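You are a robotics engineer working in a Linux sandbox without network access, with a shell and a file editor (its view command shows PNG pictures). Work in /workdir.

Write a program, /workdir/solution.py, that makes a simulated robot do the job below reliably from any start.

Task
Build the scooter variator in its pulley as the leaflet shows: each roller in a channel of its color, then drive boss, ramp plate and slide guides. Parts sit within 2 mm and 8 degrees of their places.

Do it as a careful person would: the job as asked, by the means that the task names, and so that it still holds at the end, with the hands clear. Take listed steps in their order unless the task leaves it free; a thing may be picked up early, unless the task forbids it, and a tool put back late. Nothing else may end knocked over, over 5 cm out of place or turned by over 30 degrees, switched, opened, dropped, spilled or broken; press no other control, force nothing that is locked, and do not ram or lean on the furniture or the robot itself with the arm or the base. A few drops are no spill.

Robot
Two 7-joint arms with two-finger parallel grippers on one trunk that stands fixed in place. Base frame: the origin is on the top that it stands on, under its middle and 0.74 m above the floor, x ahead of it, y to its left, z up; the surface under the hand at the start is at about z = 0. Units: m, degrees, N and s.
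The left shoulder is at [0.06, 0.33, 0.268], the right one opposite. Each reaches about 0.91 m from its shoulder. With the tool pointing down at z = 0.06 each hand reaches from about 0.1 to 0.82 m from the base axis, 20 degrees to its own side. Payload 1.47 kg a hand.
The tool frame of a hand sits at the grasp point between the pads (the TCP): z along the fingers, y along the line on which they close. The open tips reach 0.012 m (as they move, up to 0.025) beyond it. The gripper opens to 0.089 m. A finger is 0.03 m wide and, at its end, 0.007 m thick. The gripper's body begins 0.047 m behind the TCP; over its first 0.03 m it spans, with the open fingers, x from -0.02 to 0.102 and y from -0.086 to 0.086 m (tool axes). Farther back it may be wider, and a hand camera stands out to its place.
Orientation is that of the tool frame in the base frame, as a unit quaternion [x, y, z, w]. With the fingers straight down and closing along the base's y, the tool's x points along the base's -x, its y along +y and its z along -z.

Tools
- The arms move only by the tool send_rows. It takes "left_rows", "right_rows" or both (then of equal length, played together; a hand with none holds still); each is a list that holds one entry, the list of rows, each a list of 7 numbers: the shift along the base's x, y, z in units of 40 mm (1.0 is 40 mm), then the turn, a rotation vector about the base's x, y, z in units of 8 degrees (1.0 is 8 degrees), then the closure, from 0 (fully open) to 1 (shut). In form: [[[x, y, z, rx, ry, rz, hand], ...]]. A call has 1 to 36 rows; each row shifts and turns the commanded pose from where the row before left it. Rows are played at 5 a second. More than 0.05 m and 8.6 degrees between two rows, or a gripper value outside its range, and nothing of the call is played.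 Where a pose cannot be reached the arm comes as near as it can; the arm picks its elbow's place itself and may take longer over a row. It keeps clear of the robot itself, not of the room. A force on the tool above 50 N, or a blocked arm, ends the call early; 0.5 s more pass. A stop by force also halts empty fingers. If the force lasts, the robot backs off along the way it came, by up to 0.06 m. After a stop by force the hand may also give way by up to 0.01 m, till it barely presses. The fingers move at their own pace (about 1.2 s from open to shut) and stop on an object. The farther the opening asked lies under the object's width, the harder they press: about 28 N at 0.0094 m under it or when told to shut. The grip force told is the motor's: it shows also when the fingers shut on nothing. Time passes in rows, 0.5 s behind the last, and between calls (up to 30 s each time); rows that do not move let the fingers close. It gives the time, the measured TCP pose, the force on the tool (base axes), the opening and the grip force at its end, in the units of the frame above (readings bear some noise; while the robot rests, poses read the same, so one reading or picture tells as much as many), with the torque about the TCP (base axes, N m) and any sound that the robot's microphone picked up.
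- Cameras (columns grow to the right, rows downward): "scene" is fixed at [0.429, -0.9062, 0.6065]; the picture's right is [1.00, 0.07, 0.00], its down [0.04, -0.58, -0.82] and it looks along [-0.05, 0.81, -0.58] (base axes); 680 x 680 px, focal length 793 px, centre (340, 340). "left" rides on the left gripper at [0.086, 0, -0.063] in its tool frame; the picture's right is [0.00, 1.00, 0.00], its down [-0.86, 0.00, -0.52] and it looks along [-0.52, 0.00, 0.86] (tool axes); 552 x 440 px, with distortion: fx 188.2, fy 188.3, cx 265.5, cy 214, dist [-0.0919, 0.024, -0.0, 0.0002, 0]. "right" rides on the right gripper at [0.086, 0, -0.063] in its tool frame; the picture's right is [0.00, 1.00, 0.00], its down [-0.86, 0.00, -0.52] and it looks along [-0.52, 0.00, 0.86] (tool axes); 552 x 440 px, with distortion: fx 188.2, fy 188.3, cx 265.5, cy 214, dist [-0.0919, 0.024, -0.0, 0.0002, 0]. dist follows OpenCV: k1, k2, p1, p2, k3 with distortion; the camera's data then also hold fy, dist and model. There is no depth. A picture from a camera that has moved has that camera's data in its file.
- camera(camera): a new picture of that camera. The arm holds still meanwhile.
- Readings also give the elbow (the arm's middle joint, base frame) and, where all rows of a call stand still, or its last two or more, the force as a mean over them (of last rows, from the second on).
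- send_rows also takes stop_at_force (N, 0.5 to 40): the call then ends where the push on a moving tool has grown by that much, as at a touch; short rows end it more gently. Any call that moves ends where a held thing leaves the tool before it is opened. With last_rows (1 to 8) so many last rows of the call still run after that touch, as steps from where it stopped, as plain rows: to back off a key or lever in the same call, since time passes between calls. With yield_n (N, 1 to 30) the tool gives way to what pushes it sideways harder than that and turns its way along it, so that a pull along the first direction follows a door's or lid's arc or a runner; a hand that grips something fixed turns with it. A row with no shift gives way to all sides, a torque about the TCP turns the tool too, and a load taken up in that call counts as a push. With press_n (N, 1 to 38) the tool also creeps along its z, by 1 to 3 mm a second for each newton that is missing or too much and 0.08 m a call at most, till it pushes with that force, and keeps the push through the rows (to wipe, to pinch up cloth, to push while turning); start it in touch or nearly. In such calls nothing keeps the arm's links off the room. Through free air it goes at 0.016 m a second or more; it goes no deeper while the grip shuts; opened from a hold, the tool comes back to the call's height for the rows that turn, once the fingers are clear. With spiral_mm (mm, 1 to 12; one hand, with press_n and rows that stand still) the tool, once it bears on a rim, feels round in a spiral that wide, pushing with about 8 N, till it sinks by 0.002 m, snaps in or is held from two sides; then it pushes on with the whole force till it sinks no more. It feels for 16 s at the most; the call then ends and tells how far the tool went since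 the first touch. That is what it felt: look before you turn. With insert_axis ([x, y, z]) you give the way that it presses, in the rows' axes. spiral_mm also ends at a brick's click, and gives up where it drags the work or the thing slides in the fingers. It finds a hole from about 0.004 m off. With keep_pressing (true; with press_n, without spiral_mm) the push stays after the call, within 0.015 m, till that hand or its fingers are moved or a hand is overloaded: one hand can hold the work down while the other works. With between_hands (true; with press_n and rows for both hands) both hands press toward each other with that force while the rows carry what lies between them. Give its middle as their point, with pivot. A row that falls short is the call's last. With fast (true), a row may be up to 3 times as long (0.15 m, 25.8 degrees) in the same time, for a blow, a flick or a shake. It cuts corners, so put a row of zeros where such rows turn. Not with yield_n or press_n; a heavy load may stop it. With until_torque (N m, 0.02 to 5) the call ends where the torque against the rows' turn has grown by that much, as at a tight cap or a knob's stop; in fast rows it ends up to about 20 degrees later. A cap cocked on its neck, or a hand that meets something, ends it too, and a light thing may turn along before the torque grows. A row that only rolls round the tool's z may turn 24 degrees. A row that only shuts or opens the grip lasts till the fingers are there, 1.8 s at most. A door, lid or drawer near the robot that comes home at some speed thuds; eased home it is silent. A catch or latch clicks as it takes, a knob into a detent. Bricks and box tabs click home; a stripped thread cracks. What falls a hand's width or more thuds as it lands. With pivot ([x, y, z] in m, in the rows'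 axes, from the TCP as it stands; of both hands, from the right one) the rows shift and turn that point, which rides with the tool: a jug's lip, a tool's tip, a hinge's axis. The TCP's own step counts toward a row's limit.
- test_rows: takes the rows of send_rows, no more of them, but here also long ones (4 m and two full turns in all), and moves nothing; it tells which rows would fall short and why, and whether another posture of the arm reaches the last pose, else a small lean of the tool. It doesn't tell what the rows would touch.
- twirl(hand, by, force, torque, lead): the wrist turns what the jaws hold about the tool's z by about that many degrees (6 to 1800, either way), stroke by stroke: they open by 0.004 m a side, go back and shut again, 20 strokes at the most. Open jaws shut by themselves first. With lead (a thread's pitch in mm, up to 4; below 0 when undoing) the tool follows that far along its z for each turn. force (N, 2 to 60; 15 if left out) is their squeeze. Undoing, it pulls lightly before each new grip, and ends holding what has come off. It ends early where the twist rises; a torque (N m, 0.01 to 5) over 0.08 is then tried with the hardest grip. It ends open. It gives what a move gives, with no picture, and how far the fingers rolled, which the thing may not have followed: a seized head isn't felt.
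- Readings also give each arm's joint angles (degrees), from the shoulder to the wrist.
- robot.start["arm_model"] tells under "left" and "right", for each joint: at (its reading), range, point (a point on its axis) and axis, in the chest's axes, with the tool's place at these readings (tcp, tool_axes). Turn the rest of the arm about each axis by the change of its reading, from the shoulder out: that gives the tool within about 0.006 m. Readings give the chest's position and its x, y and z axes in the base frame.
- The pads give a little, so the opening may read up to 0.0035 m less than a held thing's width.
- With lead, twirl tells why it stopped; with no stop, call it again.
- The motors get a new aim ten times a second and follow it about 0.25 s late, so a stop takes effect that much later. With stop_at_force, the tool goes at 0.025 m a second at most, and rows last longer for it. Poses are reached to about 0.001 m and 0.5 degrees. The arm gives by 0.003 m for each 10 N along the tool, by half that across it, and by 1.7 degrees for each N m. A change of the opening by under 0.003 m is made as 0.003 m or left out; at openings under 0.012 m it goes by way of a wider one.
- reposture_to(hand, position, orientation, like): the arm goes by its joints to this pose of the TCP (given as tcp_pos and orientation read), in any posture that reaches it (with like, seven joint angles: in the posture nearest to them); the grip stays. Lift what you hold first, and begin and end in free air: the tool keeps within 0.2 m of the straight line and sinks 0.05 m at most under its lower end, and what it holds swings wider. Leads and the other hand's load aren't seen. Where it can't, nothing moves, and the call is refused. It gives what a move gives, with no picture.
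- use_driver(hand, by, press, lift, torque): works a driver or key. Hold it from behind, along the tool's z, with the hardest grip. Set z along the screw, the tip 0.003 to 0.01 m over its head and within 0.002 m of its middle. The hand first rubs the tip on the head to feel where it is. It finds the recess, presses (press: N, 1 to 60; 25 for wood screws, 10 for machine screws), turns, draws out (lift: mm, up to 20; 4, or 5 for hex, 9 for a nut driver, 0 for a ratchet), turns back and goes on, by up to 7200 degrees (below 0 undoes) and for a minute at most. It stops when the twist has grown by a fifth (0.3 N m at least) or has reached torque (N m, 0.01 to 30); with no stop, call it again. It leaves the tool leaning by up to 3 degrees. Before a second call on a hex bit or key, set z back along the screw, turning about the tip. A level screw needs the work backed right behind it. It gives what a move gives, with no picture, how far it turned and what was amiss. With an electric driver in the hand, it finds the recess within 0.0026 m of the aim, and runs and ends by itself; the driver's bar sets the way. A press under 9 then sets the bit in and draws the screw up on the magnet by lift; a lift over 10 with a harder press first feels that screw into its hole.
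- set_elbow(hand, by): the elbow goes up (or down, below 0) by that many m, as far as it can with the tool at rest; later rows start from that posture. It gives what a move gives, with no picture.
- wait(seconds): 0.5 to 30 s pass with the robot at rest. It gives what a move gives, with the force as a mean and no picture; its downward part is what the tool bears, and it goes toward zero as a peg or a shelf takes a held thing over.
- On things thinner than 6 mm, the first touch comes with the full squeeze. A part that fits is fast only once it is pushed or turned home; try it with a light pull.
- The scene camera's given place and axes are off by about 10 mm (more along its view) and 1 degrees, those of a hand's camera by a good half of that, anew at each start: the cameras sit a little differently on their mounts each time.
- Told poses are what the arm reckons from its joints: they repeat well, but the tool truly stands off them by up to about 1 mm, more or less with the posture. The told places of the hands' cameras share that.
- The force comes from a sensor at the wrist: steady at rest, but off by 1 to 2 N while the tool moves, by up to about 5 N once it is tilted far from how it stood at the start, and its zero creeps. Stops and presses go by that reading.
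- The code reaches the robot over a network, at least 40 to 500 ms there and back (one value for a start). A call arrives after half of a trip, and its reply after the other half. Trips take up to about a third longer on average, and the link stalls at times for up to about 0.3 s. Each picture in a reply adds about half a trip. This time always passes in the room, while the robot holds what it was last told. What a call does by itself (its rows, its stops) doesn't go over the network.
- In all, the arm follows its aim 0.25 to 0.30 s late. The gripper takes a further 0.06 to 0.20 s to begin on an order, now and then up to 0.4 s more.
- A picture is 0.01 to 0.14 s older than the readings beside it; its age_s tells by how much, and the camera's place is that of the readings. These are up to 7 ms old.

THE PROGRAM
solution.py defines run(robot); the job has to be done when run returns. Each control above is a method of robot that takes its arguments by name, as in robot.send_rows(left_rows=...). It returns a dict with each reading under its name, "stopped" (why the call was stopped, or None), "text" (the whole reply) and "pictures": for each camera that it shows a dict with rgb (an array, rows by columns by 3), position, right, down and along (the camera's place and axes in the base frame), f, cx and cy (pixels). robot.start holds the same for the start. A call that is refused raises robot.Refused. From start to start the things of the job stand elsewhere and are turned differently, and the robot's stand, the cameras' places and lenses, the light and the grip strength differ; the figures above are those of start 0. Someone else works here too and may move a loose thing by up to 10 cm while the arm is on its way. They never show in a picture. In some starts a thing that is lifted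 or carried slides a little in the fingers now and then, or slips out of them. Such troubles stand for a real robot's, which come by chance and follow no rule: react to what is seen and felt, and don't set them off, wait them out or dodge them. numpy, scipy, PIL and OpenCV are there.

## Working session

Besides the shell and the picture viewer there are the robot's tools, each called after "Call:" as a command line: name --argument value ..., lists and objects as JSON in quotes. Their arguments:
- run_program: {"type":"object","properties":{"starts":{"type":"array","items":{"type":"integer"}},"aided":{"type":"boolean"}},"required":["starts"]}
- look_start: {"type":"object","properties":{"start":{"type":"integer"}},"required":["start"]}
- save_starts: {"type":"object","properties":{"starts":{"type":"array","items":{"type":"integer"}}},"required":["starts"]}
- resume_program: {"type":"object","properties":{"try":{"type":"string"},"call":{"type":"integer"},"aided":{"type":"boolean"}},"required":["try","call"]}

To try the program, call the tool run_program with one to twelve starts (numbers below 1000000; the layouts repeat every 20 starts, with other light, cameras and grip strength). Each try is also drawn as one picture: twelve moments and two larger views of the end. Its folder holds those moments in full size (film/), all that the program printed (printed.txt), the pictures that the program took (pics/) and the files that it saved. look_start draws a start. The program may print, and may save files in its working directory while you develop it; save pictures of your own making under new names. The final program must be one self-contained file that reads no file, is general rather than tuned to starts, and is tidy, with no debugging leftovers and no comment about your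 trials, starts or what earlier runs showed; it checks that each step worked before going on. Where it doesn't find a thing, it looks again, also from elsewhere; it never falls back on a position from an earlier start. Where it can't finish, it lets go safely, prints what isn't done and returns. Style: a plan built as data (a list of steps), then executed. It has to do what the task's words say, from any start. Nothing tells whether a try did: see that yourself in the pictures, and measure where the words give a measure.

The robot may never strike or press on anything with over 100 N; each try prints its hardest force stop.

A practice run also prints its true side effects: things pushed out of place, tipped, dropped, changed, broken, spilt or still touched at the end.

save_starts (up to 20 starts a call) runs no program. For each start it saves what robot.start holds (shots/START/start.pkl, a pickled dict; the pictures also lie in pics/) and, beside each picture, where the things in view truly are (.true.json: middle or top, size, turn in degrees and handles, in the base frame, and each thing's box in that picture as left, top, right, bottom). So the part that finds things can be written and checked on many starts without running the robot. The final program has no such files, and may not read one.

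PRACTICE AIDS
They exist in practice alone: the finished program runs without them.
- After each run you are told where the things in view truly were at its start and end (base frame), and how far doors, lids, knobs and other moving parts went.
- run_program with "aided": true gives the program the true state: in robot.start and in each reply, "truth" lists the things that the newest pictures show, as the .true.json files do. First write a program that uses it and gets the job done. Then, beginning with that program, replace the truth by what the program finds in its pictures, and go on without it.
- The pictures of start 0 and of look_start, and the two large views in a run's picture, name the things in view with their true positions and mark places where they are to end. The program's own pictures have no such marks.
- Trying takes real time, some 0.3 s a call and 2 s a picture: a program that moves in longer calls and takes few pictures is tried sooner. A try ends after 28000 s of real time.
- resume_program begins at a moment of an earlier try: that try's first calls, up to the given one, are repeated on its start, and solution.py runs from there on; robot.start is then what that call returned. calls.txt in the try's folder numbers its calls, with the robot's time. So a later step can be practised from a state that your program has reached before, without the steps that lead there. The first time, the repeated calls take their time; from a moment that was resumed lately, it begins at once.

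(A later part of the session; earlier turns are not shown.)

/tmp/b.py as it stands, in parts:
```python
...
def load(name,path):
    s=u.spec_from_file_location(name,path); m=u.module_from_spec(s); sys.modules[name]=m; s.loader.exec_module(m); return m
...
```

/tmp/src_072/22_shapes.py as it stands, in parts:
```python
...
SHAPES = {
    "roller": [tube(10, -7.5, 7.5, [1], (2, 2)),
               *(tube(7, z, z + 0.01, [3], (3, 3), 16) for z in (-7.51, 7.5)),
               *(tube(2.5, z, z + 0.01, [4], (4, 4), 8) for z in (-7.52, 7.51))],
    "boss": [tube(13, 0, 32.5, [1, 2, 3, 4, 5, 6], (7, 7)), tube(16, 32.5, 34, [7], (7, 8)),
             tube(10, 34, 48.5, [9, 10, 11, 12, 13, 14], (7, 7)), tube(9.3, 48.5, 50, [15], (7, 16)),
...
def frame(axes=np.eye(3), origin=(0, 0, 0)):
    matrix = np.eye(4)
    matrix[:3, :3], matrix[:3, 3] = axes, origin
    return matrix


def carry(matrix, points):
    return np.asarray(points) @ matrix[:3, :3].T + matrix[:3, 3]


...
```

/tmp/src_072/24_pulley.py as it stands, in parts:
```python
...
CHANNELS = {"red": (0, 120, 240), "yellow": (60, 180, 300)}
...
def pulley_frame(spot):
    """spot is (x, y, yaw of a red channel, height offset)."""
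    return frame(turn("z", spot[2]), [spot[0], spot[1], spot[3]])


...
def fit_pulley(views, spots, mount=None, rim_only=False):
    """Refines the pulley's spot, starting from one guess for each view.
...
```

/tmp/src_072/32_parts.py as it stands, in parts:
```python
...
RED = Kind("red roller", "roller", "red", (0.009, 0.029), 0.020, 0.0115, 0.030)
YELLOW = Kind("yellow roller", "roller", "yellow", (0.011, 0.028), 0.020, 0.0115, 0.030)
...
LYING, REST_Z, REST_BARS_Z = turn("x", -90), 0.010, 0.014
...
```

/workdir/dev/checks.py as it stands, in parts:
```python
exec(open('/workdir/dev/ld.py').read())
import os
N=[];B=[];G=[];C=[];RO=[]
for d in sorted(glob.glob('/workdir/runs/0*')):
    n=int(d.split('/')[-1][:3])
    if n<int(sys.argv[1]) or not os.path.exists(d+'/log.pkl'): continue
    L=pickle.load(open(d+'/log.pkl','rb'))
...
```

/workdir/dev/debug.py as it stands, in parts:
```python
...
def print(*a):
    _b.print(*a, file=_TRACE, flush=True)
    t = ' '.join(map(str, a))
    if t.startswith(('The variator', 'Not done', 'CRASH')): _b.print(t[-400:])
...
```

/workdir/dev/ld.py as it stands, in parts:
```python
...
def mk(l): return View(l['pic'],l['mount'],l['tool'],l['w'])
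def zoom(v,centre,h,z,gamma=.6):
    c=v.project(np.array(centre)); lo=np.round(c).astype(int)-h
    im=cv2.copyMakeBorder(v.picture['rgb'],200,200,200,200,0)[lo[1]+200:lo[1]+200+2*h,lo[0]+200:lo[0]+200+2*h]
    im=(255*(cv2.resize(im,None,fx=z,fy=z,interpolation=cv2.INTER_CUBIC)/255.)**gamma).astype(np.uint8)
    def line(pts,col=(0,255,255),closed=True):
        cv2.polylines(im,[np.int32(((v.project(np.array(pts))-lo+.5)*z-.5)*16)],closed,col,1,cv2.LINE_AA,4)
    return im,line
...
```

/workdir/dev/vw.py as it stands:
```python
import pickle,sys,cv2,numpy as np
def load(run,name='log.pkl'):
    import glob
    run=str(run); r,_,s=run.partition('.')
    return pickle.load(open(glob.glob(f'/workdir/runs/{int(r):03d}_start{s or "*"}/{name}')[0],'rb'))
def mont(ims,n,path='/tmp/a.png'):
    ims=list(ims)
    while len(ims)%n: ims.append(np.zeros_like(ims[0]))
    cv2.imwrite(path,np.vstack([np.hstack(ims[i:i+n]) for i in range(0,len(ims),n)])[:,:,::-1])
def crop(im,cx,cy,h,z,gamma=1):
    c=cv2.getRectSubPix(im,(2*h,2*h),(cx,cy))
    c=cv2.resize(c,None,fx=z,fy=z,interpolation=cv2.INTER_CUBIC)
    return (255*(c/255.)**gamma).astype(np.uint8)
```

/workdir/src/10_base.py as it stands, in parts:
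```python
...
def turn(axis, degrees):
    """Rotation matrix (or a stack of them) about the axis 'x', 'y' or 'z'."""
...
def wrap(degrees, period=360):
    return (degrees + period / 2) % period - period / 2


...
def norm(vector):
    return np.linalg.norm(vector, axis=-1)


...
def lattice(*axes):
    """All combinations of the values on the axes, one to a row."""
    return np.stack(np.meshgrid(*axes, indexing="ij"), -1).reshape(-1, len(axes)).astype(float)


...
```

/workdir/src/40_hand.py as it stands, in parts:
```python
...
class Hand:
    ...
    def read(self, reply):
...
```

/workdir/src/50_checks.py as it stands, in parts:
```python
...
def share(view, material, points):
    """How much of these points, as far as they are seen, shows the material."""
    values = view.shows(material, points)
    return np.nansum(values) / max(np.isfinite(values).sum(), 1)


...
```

```bash
cd /workdir; cat src/24_pulley.py; sed -n 120,260p src/22_shapes.py
```

```text
# ---------------------------------------------------------------- the pulley

RIM_Z, HUB_Z, FIN_Z = 45.0 * MM, 46.0 * MM, 60.0 * MM
CHANNELS = {"red": (0, 120, 240), "yellow": (60, 180, 300)}
STAND = ((0.081, 0.014), (0.068, 0.027), (0.061, 0.066))     # radius and top of its tiers, with the pulley
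FINS, GUIDE_RADIUS = (30, 150, 270), 46.0 * MM


@dataclass
class Edges:
    """Points at which a warm colour ends, with the ways out of that colour and along its edge."""
    points: np.ndarray
    outward: np.ndarray
    along: np.ndarray

    @classmethod
    def repeated(cls, rows, angles):
        return cls(*(np.vstack([np.array(vectors, float) @ t.T for t in turn("z", angles)]) for vectors in zip(*rows)))

    def find(self, view, where, reach):
        """Where they show, near their expected places: (whether each does, pixels, normals)."""
        points = carry(where, self.points)
        pixels = view.project(points)
        along, outward = (view.project(carry(where, self.points + 1e-4 * way)) - pixels
                          for way in (self.along, self.outward))
        normals = along[:, ::-1] * [1, -1] / norm(along)[:, None].clip(1e-9)
        normals *= np.sign((normals * outward).sum(1))[:, None]
        offsets = span(reach + 0.75, 0.25)
        line = pixels[:, None] + normals[:, None] * offsets[:, None]
        warmth = view.colours[..., 0] - view.colours[..., 2]
        profile = map_coordinates(warmth, [line[..., 1], line[..., 0]], order=3, prefilter=False)
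        fall, offsets = profile[:, :-4] - profile[:, 4:], offsets[2:-2]
        peak = fall[:, 1:-1].argmax(1) + 1
        before, top, after = (fall[np.arange(len(peak)), peak + k] for k in (-1, 0, 1))
        found = offsets[peak] + 0.125 * (before - after) / np.minimum(before - 2 * top + after, -1e-9)
        shows = (top >= np.maximum(before, after)) & (top > 0.05) & (view.sample(view.clear, points) > 0)
        return shows, pixels + normals * found[:, None], normals


def mark_edges(inner, outer, half_width, count):
    """The edges of a colour mark that runs from one (radius, z) to another."""
    inner, outer = (np.array([r, 0, z]) * MM for r, z in (inner, outer))
    radial, across = (outer - inner) / norm(outer - inner), np.array([0, 1.0, 0])
    for side in (-1, 1):
        for t in np.linspace(0.25, 0.75, count):
            yield inner + t * (outer - inner) + side * half_width * MM * across, side * across, radial
        for t in (-0.55, 0, 0.55):
            yield (outer if side > 0 else inner) + t * half_width * MM * across, side * radial, across


def plate_edges():
    """The edges of the plate's flat top in and between its notches."""
    radial, across = np.eye(3)[:2]
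    for side in (-1, 1):
        for r in np.linspace(41.5, 51, 7):
            yield np.array([r, side * NOTCH_HALF_WIDTH, 9]) * MM, -side * across, radial
        for y in (1, 2.3, 3.6):
            yield np.array([NOTCH_END, side * y, 9]) * MM, radial, across
        for angle in side * np.array([8.5, 12.5]), 60 + side * np.array([2.5, 7.5]):
            yield from zip(polar(52.5, angle, 9) * MM, polar(1, angle), polar(1, angle + 90))


MARKS = Edges.repeated([*mark_edges((56.9, 45.0), (60.0, 45.0), 6.05, 2),
                        *mark_edges((36.3, 28.2), (54.2, 34.5), 5.9, 4)], range(0, 360, 60))
PLATE_EDGES = Edges.repeated(list(plate_edges()), (0, 120, 240))


def pulley_frame(spot):
    """spot is (x, y, yaw of a red channel, height offset)."""
    return frame(turn("z", spot[2]), [spot[0], spot[1], spot[3]])


def stand_outline(spot, top):
    """Points round the stand with the pulley in it, up to that height."""
    tiers = [(STAND[0][0], 0.0), *STAND]
    return np.vstack([ring(radius + MM, min(z, top), 36) for radius, z in tiers]) + [*spot[:2], 0]


def hidden_in_pulley(eye, points):
    """Which points the pulley's own rim, hub or walls hide from the eye (in its frame)."""
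    ways = (eye - points) / norm(eye - points)[:, None]
    path = points[:, None] + ways[:, None] * np.arange(0.004, 0.04, 0.001)[:, None]
    radius, z = norm(path[..., :2]), path[..., 2]
    aside = abs(radius * np.sin(np.radians(wrap(bearing(path), 60))))
    walls = (abs(aside - 0.0095) < 0.002) & (z < 0.0345 + 0.13 * radius) & (radius < 0.06)
    return (walls | ((z < HUB_Z) & ((radius < 0.021) | (abs(radius - 0.058) < 0.003)))).any(1)


def fit_pulley(views, spots, mount=None, rim_only=False):
    """Refines the pulley's spot, starting from one guess for each view.

    With a mount, that is refined too and set on the views. Returns (spot, mount, the number
    of edges per view that agree)."""
    spot, calibrating = np.mean(spots, 0), mount is not None
    scale = np.array([MM, MM, 1, MM] + [MM, MM, MM, 1, 1, 1] * calibrating)
    origin = np.r_[spot[:3], 0, np.zeros(6 * calibrating)]
    leeway = np.array([50, 50, 50, 0.01 if calibrating else 1.0] + [10, 10, 10, 2, 2, 2] * calibrating)
    values = (np.r_[spot, mount if calibrating else []] - origin) / scale
    on_rim = MARKS.points[:, 2] > RIM_Z - MM

    def errors(values):
        now = origin + values * scale
        points = carry(pulley_frame(now[:4]), MARKS.points)
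        result = []
        for view, (shows, pixels, normals) in zip(views, edges):
            if calibrating:
                view.set_mount(now[4:])
            result.append(((view.project(points) - pixels) * normals).sum(1)[shows])
        return np.concatenate(result + [0.3 * values / leeway])

    for reach in (2.5, 1.5, 1.25):
        edges = [MARKS.find(view, pulley_frame(guess), reach) for view, guess in zip(views, spots)]
        for view, guess, (shows, _, _) in zip(views, spots, edges):
            eye = carry(np.linalg.inv(pulley_frame(guess)), view.position)
            shows &= on_rim if rim_only else on_rim | ~hidden_in_pulley(eye, MARKS.points)
        values = least_squares(errors, values, loss="soft_l1", f_scale=0.15).x
        agreeing = (abs(errors(values)[:-len(values)]) < 0.5).sum() / len(views)
        now = origin + values * scale
        spots = [now[:4]] * len(views)
    return now[:4], now[4:], agreeing


def fit_plate(view, where):
    """Refines the frame of a level plate by its notches. Returns it and how many edges agree."""
    eye = carry(np.linalg.inv(where), view.position)
    wall_shows = ((eye - PLATE_EDGES.points) * PLATE_EDGES.outward).sum(1) > 0
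    edges = replace(PLATE_EDGES, points=PLATE_EDGES.points - 0.0025 * UP * wall_shows[:, None])

    def moved(values):
        return where @ frame(turn("z", values[2]), [values[0] * MM, values[1] * MM, 0])

    def errors(values):
        misses = ((view.project(carry(moved(values), edges.points)) - pixels) * normals).sum(1)
        return np.r_[misses[shows], values / 30]

    fits = []
    for yaw in (0, -5, 5):
        values = np.array([0.0, 0.0, yaw])
        for reach in (5, 2.5, 1.5):
            shows, pixels, normals = edges.find(view, moved(values), reach)
            values = least_squares(errors, values, loss="soft_l1", f_scale=0.2).x
        fits.append((moved(values), (abs(errors(values)[:-3]) < 0.6).sum()))
    return max(fits, key=lambda fit: fit[1])


def notch_offsets(spot, plate):
    """For each fin, how far the plate's notch lies from its place there: (outward, sideways)."""
    notches = carry(np.linalg.inv(pulley_frame(spot)) @ plate, polar(GUIDE_RADIUS, (0, 120, 240)))
    offsets = {fin: (notches @ turn("z", fin))[:, :2] - [GUIDE_RADIUS, 0] for fin in FINS}
    return {fin: min(three, key=norm) for fin, three in offsets.items()}


def marks_pattern(rim_only=False):
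    pattern = []
    for colour, angles in CHANNELS.items():
        turns = [turn("z", angle).T for angle in angles]
        rim = np.vstack([polar(58.4 * MM, [-3.5, 0, 3.5], RIM_Z) @ t for t in turns])
        floor = np.array([(r, y, 0.0155 + 0.35 * r) for r, y in lattice([0.039, 0.045, 0.051], [-0.004, 0.004])])
        material = "gold" if colour == "yellow" else colour
        pattern.append((rim, material, 1))
        if not rim_only:
            pattern.append((np.vstack([floor @ t for t in turns]), material, 1))
    return pattern


def spot_pulley(views):
    """The pulley's rough place, by its round look, and how well it fits."""
    pattern = [(ring(0.005, 0.04, 5), "dark", 1), (ring(0.045, 0.032, 24), "red", 3),
               (ring(0.045, 0.032, 24), "gold", 1), (ring(0.028, 0.035, 12), "grey", 1),
               (ring(0.05, 0.04, 16), "mat", -1), (ring(0.073, 0.008, 16), "dark", 1),
               (ring(0.11, 0.0, 16), "mat", 1), (ring(0.028, 0.035, 12), "gold", -2)]
    return best_match(views, pattern, lattice(np.arange(0.1, 0.7, 0.006), span(0.6, 0.006), [0]))


def match_marks(view, centre, reach, yaws, rim_only=False, heights=(0.0,)):
    """The spot near centre at which the colour marks fit the view best, and how well."""
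    found = []
    for height in heights:
        pattern = [(points + height * UP, *rest) for points, *rest in marks_pattern(rim_only)]
        spots = lattice(span(reach, 0.002), span(reach, 0.002), yaws) + [*centre[:2], 0]
        spot, _ = best_match([view], pattern, spots)
        spots = spot + lattice(span(0.002, 0.0005), span(0.002, 0.0005), span(3, 0.75))
        spot, score = best_match([view], pattern, spots)
        found.append((np.r_[spot, height], score / len(pattern)))
    return max(found, key=lambda option: option[1])


        shades = np.zeros((20, seen.shape[1]), np.float32)
        shades[:] = mean = seen.mean(0) if len(seen) else 0
        shades[present] += np.linalg.solve(cover.T @ cover + 0.05 * np.eye(len(present)), cover.T @ (seen - mean))
        return shades, seen - cover @ shades[present], seen - mean


@dataclass
class Fit:
    where: np.ndarray
    misfit: float       # the share of the picture's contrast that the shape leaves unexplained


def nudged(where, twist, pivot):
    axes = Rotation.from_rotvec(twist[3:], degrees=True).as_matrix()
    return frame(axes, pivot - axes @ pivot + twist[:3]) @ where


def shift(direction, leeway=0.01):
    """A freedom for fit_shape: (trial step, likely size in steps)."""
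    return np.r_[np.asarray(direction) * 0.3 * MM, 0, 0, 0], leeway / (0.3 * MM)


def spin(axis, leeway=30.0):
    return np.r_[0, 0, 0, np.asarray(axis) * 0.8], leeway / 0.8


def fit_shape(views, paint, shape, where, freedoms):
    """Moves the shape, within its freedoms, till its drawing matches paint(view) in all views."""
    steps = np.array([step for step, _ in freedoms])
    stiffness = np.array([leeway for _, leeway in freedoms]) ** -2.0
    start, pivot = where, carry(where, corners(shape)).mean(0)
    moved = np.zeros(len(steps))
    images = [paint(view) for view in views]
    for sigma in (2.5, 1.3, 0.6):
        windows = [Window(v, image, shape, where, 3 + 3 * sigma) for v, image in zip(views, images)]
        for _ in range(6):
            normal, pull = np.diag(stiffness), -stiffness * moved
            compared = [window.compare(where, sigma) for window in windows]
            trials = [[nudged(start, (moved + way * unit) @ steps, pivot) for way in (1, -1)]
                      for unit in np.eye(len(steps))]
            for window, (shades, rest, _) in zip(windows, compared):
                if not len(rest):
                    continue
                ends = [[window.drawing(window.labels(trial), shades, sigma) for trial in pair] for pair in trials]
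                slopes = np.array([(plus - minus).ravel() / 2 for plus, minus in ends])
                noise = (rest ** 2).mean() + 1e-6
                weights = 1 / (noise + rest.ravel() ** 2 / 6) / (8 + 12 * sigma ** 2)
                normal = normal + (slopes * weights) @ slopes.T
                pull = pull + (slopes * weights) @ rest.ravel()
            change = np.linalg.solve(normal, pull)
            moved = moved + change / max(1, abs(change).max() / (5 * sigma))
            where = nudged(start, moved @ steps, pivot)
            if abs(change).max() < 0.15 * sigma:
                break
    misfit = sum((rest ** 2).sum() for _, rest, _ in compared) + 1e-6
    return Fit(where, misfit / (sum((all_ ** 2).sum() for _, _, all_ in compared) + 1e-6))
```

```bash
cd /workdir; cat src/32_parts.py; sed -n 255,304p src/60_shop.py
```

```text
# ---------------------------------------------------------------- finding the parts

@dataclass(frozen=True)
class Kind:
    name: str
    shape: str
    material: str
    size: tuple         # least and greatest square root of the area that it covers in a picture
    middle: float       # the height at which it shows where it waits
    radius: float
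    top: float

    @property
    def solids(self):
        return SHAPES[self.shape]

    def paint(self, view):
        """The image in which it stands out best."""
        if self is YELLOW:
            return (view.looks["yellow"] + view.looks["gold"]) / 2
        return view.tints if self in (BOSS, GUIDE) else view.looks[self.material]


RED = Kind("red roller", "roller", "red", (0.009, 0.029), 0.020, 0.0115, 0.030)
YELLOW = Kind("yellow roller", "roller", "yellow", (0.011, 0.028), 0.020, 0.0115, 0.030)
BOSS = Kind("drive boss", "boss", "steel", (0.018, 0.048), 0.033, 0.016, 0.050)
PLATE = Kind("ramp plate", "plate", "gold", (0.045, 0.115), 0.009, 0.053, 0.019)
GUIDE = Kind("slide guide", "guide", "dark", (0.0085, 0.031), 0.007, 0.011, 0.015)
KINDS = (PLATE, BOSS, RED, YELLOW, GUIDE)
DOUBTFUL = 1.5

LYING, REST_Z, REST_BARS_Z = turn("x", -90), 0.010, 0.014
# How each shape can come to rest, the usual way first: (axes, headings that look different).
ATTITUDES = {
    "roller": [(LYING, range(0, 180, 20)), (np.eye(3), [0]), (turn("x", -45), range(0, 360, 20))],
    "boss": [(np.eye(3), [0]), (turn("x", -84.7), range(0, 360, 20)), (turn("x", 180), [0])],
    "plate": [(np.eye(3), range(0, 120, 10)),
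              *((turn("x", 30) @ turn("z", yaw), range(0, 360, 30)) for yaw in (0, 40, 80))],
    "guide": [*((turn("x", angle), range(0, 360, 20)) for angle in (0, 180, 90, -90, 49, -49)),
              *((turn("y", angle), range(0, 360, 20)) for angle in (90, -90, -60))],
}


@dataclass(eq=False)
class Part:
    kind: Kind
    position: np.ndarray
    doubt: float                # grows with the camera's distance and with an odd look
    where: np.ndarray = None    # its frame, once it has been examined
    astray: bool = False        # it lies on the pulley, out of its seat
    clutter: list = field(default_factory=list)
    refused: list = field(default_factory=list)     # the (hand, direct) ways that have failed on it
    tried: list = field(default_factory=list)       # and the headings from which they did

    @property
    def post(self):
        return (*self.position[:2], self.kind.radius, self.kind.top)


def filled(mask):
    """The mask, with each of its patches filled out to a convex one."""
    outlines = cv2.findContours(mask, cv2.RETR_EXTERNAL, cv2.CHAIN_APPROX_SIMPLE)[0]
    result = mask.copy()
    for outline in outlines:
        cv2.fillConvexPoly(result, cv2.convexHull(outline), 1)
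    return result


def blobs(view, kind):
    """The patches in a view that have the colour and size of this kind of part.

    A roller is doubtful amid its own colour; any other part unless it stands alone on the mat or the rest."""
    looks, square = view.looks, np.ones((3, 3))
    things = cv2.morphologyEx(np.uint8((looks["ground"] < 0.5) | ~view.clear), cv2.MORPH_CLOSE, square)
    _, thing_at, thing_stats, _ = cv2.connectedComponentsWithStats(things)
    mask, red = (cv2.morphologyEx(np.uint8((looks[name] > least) & view.clear), cv2.MORPH_CLOSE, square)
                 for name, least in ((kind.material, 0.5), ("red", 0.2)))
    if kind.shape == "roller":      # a red roller's brass core belongs to it
        mask = filled(red) if kind is RED else filled(mask) & ~filled(red)
    _, labels, stats, middles = cv2.connectedComponentsWithStats(mask)
    for k in np.flatnonzero(stats[1:, cv2.CC_STAT_AREA] >= 12) + 1:
        left, top, width, _, area = stats[k]
        ray, right, down = view.rays(middles[k] + [[0, 0], [1, 0], [0, 1]])
        position = view.at_height(middles[k], kind.middle)
        distance = norm(position - view.position)
        size = distance * np.sqrt(area * norm(np.cross(right - ray, down - ray)))
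        if ray[2] > -0.4 or not kind.size[0] < size < kind.size[1]:
            continue
        patch = labels == k
        straggling = area < 2.5 * np.linalg.eigvalsh(np.cov(np.nonzero(patch))).max()
        if straggling or (kind is BOSS and looks["grey"][patch].mean() < 0.1):
            continue
        around = position * [1, 1, 0] + ring(kind.radius + 0.016, 0.0, 16)
        own, ground = (np.nan_to_num(view.sample(looks[name], around)).mean()
                       for name in ("gold" if kind is YELLOW else kind.material, "ground"))
        whole = min(left, top, view.size[0] - left - width) > 0
        alone = whole and area > 0.6 * thing_stats[thing_at[patch].max(), cv2.CC_STAT_AREA]
        if kind.shape == "roller":
            yield Part(kind, position, distance + 0.3 * (not whole) + (DOUBTFUL + own) * (own > 0.35))
        elif own < 0.4 and ground > 0.4:
            yield Part(kind, position, distance + (1 - ground) + DOUBTFUL * (not alone))


def gone(view, part):
    """Whether the view shows that the part is no longer where it was."""
    offset = part.position - view.position
    if norm(offset) > part.doubt + 0.3:
        return False
    if part.kind.shape == "roller" and norm(offset[:2]) < 0.7 * abs(offset[2]):
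        points = part.position + np.vstack([ring(radius, 0, 8) for radius in (0.005, 0.009)])
        return (view.shows(part.kind.material, points) < 0.3).all()
    return (view.shows("ground", part.position + ring(0.55 * part.kind.radius, 0, 6)) > 0.8).all()


def crossing(views, points):
    """The point nearest to the lines of sight through these points, and how far they miss it."""
    ways = [(point - view.position) / norm(point - view.position) for view, point in zip(views, points)]
    across = [np.eye(3) - np.outer(way, way) for way in ways]
    point = np.linalg.solve(sum(across), sum(a @ view.position for a, view in zip(across, views)))
    return point, max(norm(a @ (point - view.position)) for a, view in zip(across, views))


def misfit_of(views, kind, where):
    compared = [Window(view, kind.paint(view), kind.solids, where, 7).compare(where, 1.3) for view in views]
    rest, whole = (sum((result[k] ** 2 + 1e-4).sum() + 1e-9 for result in compared) for k in (1, 2))
    return rest / whole


def refit(views, kind, where, tilting=False):
    freedoms = [shift([1, 0, 0]), shift([0, 1, 0]), shift(UP, 0.003)]
    turns = [np.eye(3)[k] for k in range(3)] if tilting else [UP]
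    if kind.shape in ("roller", "boss"):
        turns = list(where[:3, :2].T) if tilting else turns[:int(abs(where[2, 2]) < 0.99)]
    return fit_shape(views, kind.paint, kind.solids, where, freedoms + [spin(axis) for axis in turns])


def hover(kind, where):
    """How far the part would be above the mat or the rollers' rest, whichever is nearer."""
    lowest = carry(where, corners(kind.solids))[:, 2].min()
    return min(lowest, lowest - REST_Z, key=abs)


def rested(kind, where):
    """The frame, moved down or up onto what it lies on, if that is near."""
    gap = hover(kind, where)
    return frame(origin=-gap * UP) @ where if gap < 0.004 else where


def identify(views, kind, centre, perched):
    """The frame in which the part's shape fits the views best; the first looks down on it.

    It is tried at the height of the centre and, unless it is perched on something, on the mat."""
    points, pixel = corners(kind.solids), views[0].project(centre)
    guesses = []
    for rank, (axes, headings) in enumerate(ATTITUDES[kind.shape]):
        turned = points @ axes.T
        middle, lowest = (turned.min(0) + turned.max(0)) / 2, turned[:, 2].min()
        resting = middle[2] - lowest
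        heights = [resting] if centre[2] < resting + 0.004 else [centre[2]] if perched else [resting, centre[2]]
        for z, heading in lattice(heights, headings):
            where = frame(turn("z", heading), views[0].at_height(pixel, z)) @ frame(axes, -middle)
            guesses.append((misfit_of(views, kind, where), rank, where))
    guesses.sort(key=lambda guess: guess[0])
    usual, unusual = ([guess for guess in guesses if bool(guess[1]) == odd] for odd in (False, True))
    fits = [(refit(views, kind, where), rank) for _, rank, where in usual[:3] + unusual[:8]]
    print("    hypotheses", [(rank, round(float(fit.misfit), 3)) for fit, rank in fits])  # dbg
    print("    hovers", [round(float(hover(kind, fit.where)) * 1000, 1) for fit, rank in fits])  # dbg

    def unlikely(fit, rank):
        return fit.misfit * (1.15 if rank else 1) * min(1 + ((hover(kind, fit.where) + MM) / 0.004) ** 2, 2)

    level = min(fits, key=lambda pair: unlikely(*pair))[0]
    tilted = refit(views, kind, level.where, tilting=True)
    tilt = np.degrees(np.arccos(np.clip(tilted.where[2, :3] @ level.where[2, :3], -1, 1)))
    print("    tilted", round(tilt, 1), round(float(tilted.misfit), 3))  # dbg
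    sunk = carry(tilted.where, points)[:, 2].min() < -0.002
    return tilted if tilt > 7 and not sunk and tilted.misfit < 0.8 * level.misfit - 0.02 else level


def clutter_round(views, kind, where):
    """Low posts for whatever lies or stands right next to a part."""
    points = carry(where, corners(kind.solids))
    cells = lattice(span(0.04, 0.004), span(0.04, 0.004), [0.008]) + points.mean(0) * [1, 1, 0]
    outline = cv2.convexHull(np.float32(views[0].project(points)))
    beside = [cv2.pointPolygonTest(outline, tuple(pixel), True) < -4 for pixel in views[0].project(cells)]
    taken = np.all([view.sample(view.looks["mat"], cells) < 0.3 for view in views], 0)
    return [(x, y, 0.002, 0.012) for x, y, _ in cells[taken & beside]]


            near = [seen.position for seen in patches if norm(seen.position - part.position) < 0.024 + kind.radius]
            part.position = min(near, key=lambda position: norm(position - part.position), default=part.position)
            if not near and not points:
                part.where, part.doubt = None, part.doubt + 2 * DOUBTFUL
                self.note(views[0])
                raise Failed(f"the {kind.name} is not where it was seen")
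            points.append(part.position)
        centre, miss = crossing(views, points)
        fit = identify(views, kind, centre if miss < 0.004 else points[0], part.astray and kind is not PLATE)
        print("    examined", (centre * 1000).round(1), round(miss * 1000, 1), (fit.where[:3, 3] * 1000).round(1), bearing(fit.where[:3, 0]).round(1), "up", fit.where[2, :3].round(2), round(fit.misfit, 3))  # dbg
        if fit.misfit > (0.6 if part.astray else 0.45):
            part.where, part.doubt = None, part.doubt + 2 * DOUBTFUL
            raise Failed(f"what seemed a {kind.name} does not look like one")
        points = carry(fit.where, corners(kind.solids))
        if share(views[0], "mat", points.mean(0) * [1, 1, 0] + ring(kind.radius + 0.012, 0.0, 16)) > 0.8:
            fit.where[2, 3] -= points[:, 2].min()
        part.where, part.doubt = rested(kind, fit.where), 0.0
        part.position = carry(part.where, corners(kind.solids)).mean(0)
        part.clutter = [] if part.astray else clutter_round(views, kind, fit.where)
        self.parts = [other for other in self.parts if other is part or other.kind is not kind
                      or norm((other.position - part.position)[:2]) > kind.radius]
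        self.note(views[0])
        return views[0]

    def guide_sits(self, hand, step):
        """Whether the guide is in its place and at its height, seen from above and from the side."""
        middle, radial = self.seats(step)[0][:3, 3], self.pulley[2] + step.angle
        views = [self.look_at(hand, middle, height=0.11),
                 self.look_at(hand, middle, [0.016], radial + lattice([-90, 90], span(15, 15)).sum(1), 0.11)]
        above, aside = (guide_misses(view, self.sector(step)) for view in views)
        print("    guide", step.angle, (above * 1000).round(1), (aside * 1000).round(1))  # dbg
        return (abs(above) < 0.0025).all() and ((aside > -0.0013) & (aside < 0.0035)).all()

    def stray_boss(self):
        """The boss, if views from all round show it on top of the pulley."""
        views = []
        for yaw in range(0, 360, 60):
            with suppress(NoWay):
                views.append(self.look_at(self.hand, self.pulley, [0.0, -0.02], yaw + span(20, 20), 0.12))
        where = boss_on_pulley(views, self.pulley) if views else None
        return [] if where is None else [Part(BOSS, carry(where, 0.025 * UP), 0.0, where, astray=True)]

    def review(self, last):
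        """Checks the work after a try at a step. Whatever is unexpected gets a second look, from another side."""
        expected, yaws = set(self.done), ALL_ROUND
        for _ in range(2):
            view = self.look_at(self.hand, self.pulley, [0.055], yaws, 0.11)
            yaws = self.hand.pose[3] + np.arange(60, 301, 20)
            self.inspect(view, last)
            if self.done == expected:
```

```bash
cd /workdir; cat src/20_view.py | sed -n 1,140p; nproc; free -g | head -2; cat > dev/rs_collect.py <<'P'
exec(open('/workdir/dev/ld.py').read())
import os
from multiprocessing import Pool
def one(d):
    out=[]
    L=pickle.load(open(d+'/log.pkl','rb'))
    for i,l in enumerate(L):
        if l['tag']!='review' or not l['truth']: continue
        T=l['truth']
        if any(t['name']=='ramp plate' and norm(np.subtract(t['centre'][:2],l['pulley'][:2]))<0.12 for t in T): continue
        if any(t['name']=='drive boss' and 0.004<norm(np.subtract(t['centre'][:2],l['pulley'][:2]))<0.07 for t in T): continue
        spot=L[i+1]['pulley'] if i+1<len(L) else fit_pulley([mk(l)],[l['pulley']])[0]
        F=np.linalg.inv(pulley_frame(spot))
        R=[(t['name'],carry(F,t['centre']),t.get('tilt'),t['yaw']-spot[2]) for t in T if t['name'].endswith(' roller') and norm(carry(F,t['centre'])[:2])<0.07]
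        if R: out.append((d.split('/')[-1],i,{k:l[k] for k in ('pic','mount','tool','w')},spot,R))
    return out
ds=[d for d in sorted(glob.glob('/workdir/runs/0*')) if os.path.exists(d+'/log.pkl') and int(d.split('/')[-1][:3])>=int(sys.argv[1])]
with Pool(4) as p: D=sum(p.map(one,ds),[])
def odd(R): return any(abs(c[2]-0.0365)>0.0015 or abs(norm(c[:2])-0.0295)>0.002 for _,c,_,_ in R)
O=[x for x in D if odd(x[4])]; S=[x for x in D if not odd(x[4])]
print(len(O),len(S))
rng=np.random.default_rng(0); S=[S[i] for i in rng.permutation(len(S))[:700]]
pickle.dump((O,S),open('/tmp/rs.pkl','wb'))
P
time python3 dev/rs_collect.py 50
```

```text
# ---------------------------------------------------------------- pictures

MAT_COLOUR = np.array([0.80, 1.0, 0.83], np.float32)


def ramp(value, zero, one):
    return np.clip((value - zero) / (one - zero), 0, 1)


def finger_reach(opening):
    """How far the finger tips stand out beyond the TCP."""
    return 0.0255 - 0.0135 * (opening / 0.089) ** 3


class View:
    """A hand camera's picture. mount is the camera's shift and turn from its told place."""

    def __init__(self, picture, mount, tool, opening):
        self.picture, self.tool, self.opening = picture, tool, opening
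        self.size = np.array(picture["rgb"].shape[1::-1])
        self.focal = np.array([picture["f"], picture.get("fy", picture["f"])])
        self.centre = np.array([picture["cx"], picture["cy"]])
        self.lens = np.array(picture.get("dist", np.zeros(5)), float)
        self.set_mount(mount)

    def set_mount(self, mount):
        told = np.column_stack([self.picture[name] for name in ("right", "down", "along")])
        told = Rotation.from_matrix(told)
        self.position = self.picture["position"] + told.apply(mount[:3])
        self.axes = (told * Rotation.from_rotvec(mount[3:], degrees=True)).as_matrix()

    def project(self, points):
        local = (points - self.position) @ self.axes
        depth = np.maximum(local[..., 2], 1e-3)
        x, y = local[..., 0] / depth, local[..., 1] / depth
        k1, k2, p1, p2, k3 = self.lens
        r2 = np.minimum(x * x + y * y, 9.0)
        scale = 1 + r2 * (k1 + r2 * (k2 + r2 * k3))
        bent = np.stack([x * scale + 2 * p1 * x * y + p2 * (r2 + 2 * x * x),
                         y * scale + 2 * p2 * x * y + p1 * (r2 + 2 * y * y)], -1)
        return bent * self.focal + self.centre

    def rays(self, pixels):
        pixels = np.asarray(pixels, float)
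        flat = ((pixels - self.centre) / self.focal).reshape(-1, 1, 2)
        flat = cv2.undistortPointsIter(flat, np.eye(3), self.lens, None, None, (3, 20, 1e-8))
        rays = np.column_stack([flat[:, 0], np.ones(len(flat))]) @ self.axes.T
        return (rays / norm(rays)[:, None]).reshape(pixels.shape[:-1] + (3,))

    def at_height(self, pixels, z):
        rays = self.rays(pixels)
        return self.position + rays * (z - self.position[2]) / np.minimum(rays[..., 2:], -1e-3)

    def sample(self, image, points):
        """The image's values where the points show; nan outside the picture."""
        pixels = np.rint(self.project(points))
        inside = ((pixels >= 0) & (pixels < self.size)).all(-1)
        pixels = np.clip(pixels, 0, self.size - 1).astype(int)
        return np.where(inside, image[pixels[..., 1], pixels[..., 0]], np.nan)

    def shows(self, material, points):
        """How much the points look like the material; nan where they are not seen."""
        return self.sample(np.where(self.clear, self.looks[material], np.nan), points)

    def without(self, points):
        """The same view, but blind to all that shows within the outline of these points."""
        view, clear = copy(self), np.uint8(self.clear)
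        ahead = points[(points - self.position) @ self.axes[:, 2] > 0.02]
        if len(ahead):
            cv2.fillConvexPoly(clear, cv2.convexHull(np.int32(self.project(ahead))), 0)
        view.clear = clear > 0
        return view

    @cached_property
    def clear(self):
        """Where the hand's own fingers and body do not show."""
        clear = np.ones(self.size[::-1], np.uint8)
        clear[int(0.75 * self.size[1]):] = 0
        pad, tip = self.opening / 2, finger_reach(self.opening)
        for side in (-1, 1):
            finger = [(x, side * y, z) for x in (-0.0165, 0.0165) for y, z in (
                (pad - 0.0008, tip + 0.001), (pad + 0.009, tip + 0.001), (pad + 0.016, tip - 0.035),
                (pad - 0.0008, -0.05), (pad + 0.05, -0.05))]
            cv2.fillConvexPoly(clear, cv2.convexHull(np.int32(self.project(carry(self.tool, finger)))), 0)
        return clear > 0

    @cached_property
    def colours(self):
        """The picture, balanced on the green mat, whose brightness becomes 1."""
        rgb = self.picture["rgb"].astype(np.float32)
        red, green, blue = np.moveaxis(cv2.blur(rgb, (5, 5)), -1, 0)
        greenish = (green ** 2 > 1.2 * red * blue) & (green < 1.75 * np.minimum(red, blue)) \
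            & (red < 1.35 * blue) & (blue < 1.55 * red) & (green > 25)
        if greenish.mean() < 0.01:
            return rgb / max(float(np.median(rgb)), 1.0)
        return rgb * (MAT_COLOUR / np.median(rgb[greenish], axis=0).clip(1))

    @cached_property
    def tints(self):
        """How green or brown it is and, weakly, how bright: an image that shadows change little."""
        red, green, blue = np.moveaxis(np.log(cv2.GaussianBlur(self.colours, (0, 0), 0.5) + 0.15), -1, 0)
        return np.dstack([np.maximum(2 * (2 * green - red - blue), 1.2 * (red - blue)), 0.2 * (red + green + blue)])

    @cached_property
    def looks(self):
        """For each material, how much each pixel looks like it (0 to 1)."""
        red, green, blue = np.moveaxis(cv2.GaussianBlur(self.colours, (0, 0), 0.8) + 0.02, -1, 0)
        r, b = red / green, blue / green
        neutral = ramp(np.minimum(r, b), 0.80, 0.88) * ramp(np.maximum(r, b), 0.88, 0.95) \
            * ramp(np.maximum(r, b), 1.25, 1.15)
        mat = ramp(np.maximum(r, b), 0.97, 0.90) * ramp(np.minimum(r, b), 0.60, 0.68) * ramp(green, 0.25, 0.35)
        wood = ramp(r, 0.9, 0.97) * ramp(r, 2.0, 1.8) * ramp(b, 0.45, 0.52) * ramp(b, 0.85, 0.79) * ramp(red, 0.35, 0.5)
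        colourless = (1 - mat - wood) * ramp(red - blue, 0.15 + 0.3 * green, 0.1 + 0.22 * green)
        glare = ramp(green, 1.4, 1.7) * ramp(red - blue, 0.45, 0.65)
        return {
            "mat": mat,
            "ground": mat + wood,
            "gold": np.maximum(ramp(b, 0.62, 0.48), glare) * ramp(r, 1.55, 1.42) * ramp(r, 0.9, 1.05),
            "steel": colourless,
            "paper": neutral * ramp(green, 0.55, 0.8),
            "grey": neutral * ramp(green, 0.35, 0.55),
            "dark": colourless * ramp(np.maximum(red, green), 0.8, 0.6),
            "red": ramp(r, 1.7, 2.3) * ramp(red, 0.3, 0.45) * ramp(b, 0.55, 0.7),
            "yellow": ramp(b, 0.42, 0.28) * ramp(r, 1.55, 1.42) * ramp(r, 0.9, 1.05),
        }


def match(views, pattern, spots):
    """How well a pattern of (points, material, weight) fits the views at each spot."""
    total = np.zeros(len(spots))
    for points, material, weight in pattern:
        points = placed(points, spots)
        values = np.array([view.sample(view.looks[material], points) for view in views])
        seen = np.isfinite(values).sum((0, 2))
        total += weight * np.nansum(values, (0, 2)) / np.maximum(seen, values.shape[2])
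    return total


def best_match(views, pattern, spots):
    scores = np.concatenate([match(views, pattern, spots[i:i + 4000]) for i in range(0, len(spots), 4000)])
2
               total        used        free      shared  buff/cache   available
Mem:               3           0           3           0           0           3
221 592
real	0m4.125s
user	0m2.580s
sys	0m3.688s
```

```bash
cd /workdir; cat > dev/rs_eval.py <<'P'
exec(open('/workdir/dev/ld.py').read())
O,S=pickle.load(open('/tmp/rs.pkl','rb'))
def cases():
    for run,i,l,spot,R in O+S:
        v=mk(l)
        for kind,angles in ((RED,CHANNELS['red']),(YELLOW,CHANNELS['yellow'])):
            for a in angles:
                near=[(nm,c@turn('z',a),t,y) for nm,c,t,y in R]
                own=[x for x in near if x[0]==kind.name and norm(x[1][:2]-[0.03,0])<0.014]
                if not own: continue
                nm,c,t,y=min(own,key=lambda x:norm(x[1][:2]-[0.03,0]))
                seated=abs(c[2]-0.0365)<0.0015 and abs(c[0]-0.0295)<0.002 and abs(t-90)<6
                other=any(norm(x[1][:2]-[0.03,0])<0.025 and x[1] is not c for x in near)
                yield run,i,v,pulley_frame(spot)@frame(turn('z',a)),kind,seated,other,c,t,wrap(y-a,180)
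def old(view,seat,kind):
    angle, across = lattice(np.radians([-48, -25, 0, 25]), [-0.005, 0, 0.005]).T
    top = carry(seat, np.column_stack([0.030 + 0.01 * np.sin(angle), across, 0.036 + 0.01 * np.cos(angle)]))
    walls = carry(seat, lattice([0.026, 0.030, 0.034], [-0.0105, 0.0105], [0.040]))
    return [share(view, kind.material, points) for points in (top[:3], top[3:], walls)]
if __name__=='__main__':
    rows=[];ims=[]
    for run,i,v,seat,kind,seated,other,c,t,y in cases():
        f=old(v,seat,kind); ok=f[0]>0.3 and f[1]>0.58 and f[2]<0.3
        rows.append((seated,other,ok,*f))
        if not seated and (ok or f[2]<0.45 and f[0]>0.2):
            print(run,i,kind.name,(c*1000).round(),t,round(y),np.round(f,2),ok)
            im,line=zoom(v,carry(seat,[0.03,0,0.04]),36,3,.7); ims.append(im)
    rows=np.array(rows,float)
    for cls in ((1,0),(1,1),(0,0),(0,1)):
        X=rows[(rows[:,0]==cls[0])&(rows[:,1]==cls[1])]
        print(cls,len(X),X[:,2].mean()); print(np.percentile(X[:,3:],(0,1,5,50,95,99,100),axis=0).T.round(2))
    mont(ims[:30],6)
P
python3 dev/rs_eval.py
```

```text
056_start102 29 red roller [27.  0. 36.] 90 0 [1. 1. 0.] True
056_start102 29 yellow roller [27. -1. 36.] 90 2 [1.   0.83 0.  ] True
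056_start102 34 red roller [27.  0. 37.] 90 0 [1. 1. 0.] True
056_start102 39 red roller [27.  1. 37.] 90 0 [1. 1. 0.] True
060_start110 16 red roller [27. -0. 36.] 90 1 [1. 1. 0.] True
060_start113 26 red roller [27. -0. 37.] 90 3 [1. 1. 0.] True
060_start119 41 red roller [27. -0. 37.] 90 0 [1. 1. 0.] True
060_start5010 36 red roller [27. -0. 37.] 89 3 [1. 1. 0.] True
061_start124 55 red roller [27.  0. 36.] 90 0 [1. 1. 0.] True
061_start127 21 red roller [26. -0. 36.] 90 0 [1. 1. 0.] True
061_start127 26 red roller [27. -1. 36.] 90 0 [1. 1. 0.] True
061_start127 31 red roller [27. -0. 36.] 90 0 [1. 1. 0.] True
061_start127 36 red roller [27. -1. 37.] 90 0 [1. 1. 0.] True
061_start127 36 yellow roller [27.  1. 37.] 90 0 [1.   0.93 0.  ] True
061_start127 41 red roller [27. -1. 37.] 90 0 [1. 1. 0.] True
063_start142 67 yellow roller [27. -1. 37.] 90 -1 [1.   0.99 0.  ] True
063_start142 77 yellow roller [27. -1. 37.] 90 0 [1.   0.91 0.  ] True
063_start143 71 yellow roller [27.  1. 36.] 90 0 [1. 1. 0.] True
068_start152 51 red roller [27.  1. 36.] 90 0 [1. 1. 0.] True
068_start154 17 red roller [27. -1. 36.] 90 -1 [1. 1. 0.] True
073_start170 31 yellow roller [27.  1. 37.] 90 0 [0.32 0.8  0.  ] True
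073_start171 36 yellow roller [27. -0. 37.] 90 0 [1.   0.96 0.  ] True
073_start171 41 yellow roller [27. -0. 36.] 90 0 [1.   0.98 0.  ] True
077_start180 49 red roller [27. -1. 36.] 90 0 [1. 1. 0.] True
077_start193 21 red roller [27. -1. 36.] 90 0 [1. 1. 0.] True
077_start193 39 red roller [27. -1. 36.] 90 0 [1. 1. 0.] True
077_start193 45 red roller [27. -1. 36.] 90 0 [1. 1. 0.] True
077_start193 49 red roller [27. -0. 36.] 90 0 [1. 1. 0.] True
077_start193 117 yellow roller [27.  1. 36.] 90 0 [1.   0.98 0.  ] True
078_start193 0 red roller [27. -1. 36.] 90 0 [1. 1. 0.] True
079_start193 0 red roller [27. -1. 36.] 90 0 [1. 1. 0.] True
080_start176 12 red roller [29.  0. 43.] 97 78 [1.   1.   0.12] True
080_start176 13 red roller [29.  1. 42.] 97 78 [1.   1.   0.09] True
080_start176 18 red roller [29.  1. 43.] 97 78 [1.   1.   0.28] True
080_start176 24 red roller [28.  1. 43.] 97 78 [1.   1.   0.39] False
080_start176 25 red roller [29.  1. 43.] 97 78 [1.   1.   0.33] False
080_start176 28 red roller [29.  1. 43.] 97 77 [1.   1.   0.22] True
080_start176 29 red roller [29.  1. 43.] 97 77 [1.   1.   0.31] False
080_start176 33 red roller [28.  0. 43.] 97 80 [1. 1. 0.] True
080_start176 34 red roller [28.  0. 43.] 97 80 [1.   1.   0.08] True
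080_start176 39 red roller [28.  1. 43.] 97 80 [1.   1.   0.17] True
080_start176 44 red roller [28.  0. 42.] 97 80 [1.   1.   0.32] False
080_start176 45 red roller [28.  1. 43.] 97 80 [1.  1.  0.3] True
080_start176 51 red roller [28.  1. 42.] 97 80 [1. 1. 0.] True
080_start176 54 red roller [28.  1. 43.] 97 80 [1.   1.   0.19] True
080_start176 59 red roller [28.  1. 43.] 97 80 [1.   0.98 0.09] True
080_start176 65 red roller [28.  0. 42.] 97 80 [1.   1.   0.34] False
080_start176 66 red roller [28.  0. 43.] 97 80 [1.   0.92 0.06] True
080_start176 70 red roller [28.  1. 43.] 97 81 [1.   1.   0.38] False
080_start176 71 red roller [28.  1. 43.] 97 81 [1.   1.   0.28] True
080_start176 75 red roller [28.  1. 43.] 97 82 [1.   1.   0.14] True
080_start176 79 red roller [28.  0. 43.] 97 81 [1. 1. 0.] True
080_start176 87 red roller [27. -1. 42.] 97 81 [1.   1.   0.16] True
080_start176 92 red roller [27. -1. 42.] 97 81 [1. 1. 0.] True
080_start176 97 red roller [28. -0. 42.] 97 81 [1.   1.   0.24] True
080_start180 46 yellow roller [33.  1. 41.] 44 -4 [0.3  0.84 0.33] False
080_start187 17 red roller [25. 10. 51.] 32 -45 [0.67 0.5  0.33] False
080_start187 135 red roller [29. -0. 39.] 82 0 [1.   0.95 0.05] True
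080_start187 154 yellow roller [ 28. -13.  45.] 8 36 [0.33 0.34 0.43] False
080_start187 168 yellow roller [ 28. -13.  45.] 8 36 [0.27 0.33 0.41] False
080_start187 170 yellow roller [ 28. -13.  45.] 8 36 [0.23 0.37 0.39] False
080_start187 172 yellow roller [ 28. -13.  45.] 8 36 [0.32 0.31 0.43] False
080_start193 35 red roller [27. -1. 36.] 90 0 [1. 1. 0.] True
080_start193 104 red roller [27. -0. 36.] 90 0 [1. 1. 0.] True
080_start199 32 yellow roller [ 27. -13.  47.] 8 12 [0.33 0.22 0.3 ] False
063_start142 72 yellow roller [27. -1. 37.] 90 0 [0.89 0.88 0.  ] True
(1, 0) 2640 0.9977272727272727
[[0.65 0.92 1.   1.   1.   1.   1.  ]
 [0.66 0.79 0.88 1.   1.   1.   1.  ]
 [0.   0.   0.   0.   0.   0.   0.5 ]]
(1, 1) 58 0.9655172413793104
[[0.67 0.67 0.67 1.   1.   1.   1.  ]
 [0.67 0.67 0.76 1.   1.   1.   1.  ]
 [0.   0.   0.   0.   0.   0.5  0.5 ]]
(0, 0) 95 0.5052631578947369
[[0.   0.   0.   1.   1.   1.   1.  ]
 [0.21 0.22 0.22 0.93 1.   1.   1.  ]
 [0.   0.   0.   0.19 0.48 0.52 0.8 ]]
(0, 1) 7 0.7142857142857143
[[1.   1.   1.   1.   1.   1.   1.  ]
 [0.92 0.92 0.93 1.   1.   1.   1.  ]
 [0.   0.   0.02 0.14 0.37 0.38 0.38]]
```

```bash
cd /workdir; sed -i 's/abs(c\[0\]-0.0295)<0.002/abs(c[0]-0.029)<0.004/' dev/rs_eval.py; cat > /tmp/t.py <<'P'
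__name__='x'
exec(open('/workdir/dev/rs_eval.py').read())
ims=[];ims2=[];ims3=[]
k=0
for run,i,v,seat,kind,seated,other,c,t,y in cases():
    f=old(v,seat,kind)
    def pic():
        im,line=zoom(v,carry(seat,[0.03,0,0.04]),28,4,.7)
        w=seat@frame(LYING,(0.0295,0,0.0365)); s=SHAPES['roller'][0]
        line(carry(w,s.lower)); line(carry(w,s.upper))
        return im
    if not seated and run=='080_start176' and i in (12,13,33,51,79,92) and c[2]>0.04 and c[0]<0.032: ims.append(pic())
    if seated and f[2]>0.1 and len(ims2)<6: ims2.append(pic()); print(run,i,f,c)
    if seated and not other:
        k+=1
        if k%400==7 and len(ims3)<6: ims3.append(pic())
mont(ims[:6]+ims3+ims2,6)
P
python3 /tmp/t.py
```

```text
080_start187 143 [np.float64(0.6666666666666666), np.float64(0.6666666666666666), np.float64(0.37029147148132324)] [ 0.02896458 -0.00397018  0.03648215]
080_start187 143 [np.float64(0.6666666666666666), np.float64(0.6666666666666666), np.float64(0.5)] [ 0.02880492 -0.00343352  0.03648215]
080_start187 143 [np.float64(1.0), np.float64(0.9163955052693685), np.float64(0.5)] [ 0.02857323 -0.0029887   0.03648215]
080_start187 143 [np.float64(0.6666666666666666), np.float64(0.6666666666666666), np.float64(0.43689703941345215)] [ 0.02841218 -0.00281329  0.03648215]
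080_start191 106 [np.float64(1.0), np.float64(0.6666666666666666), np.float64(0.5)] [ 0.02982955 -0.00284903  0.03604767]
080_start191 106 [np.float64(0.9585119088490804), np.float64(0.6666666666666666), np.float64(0.5)] [ 0.0285132  -0.00456876  0.03604767]
```

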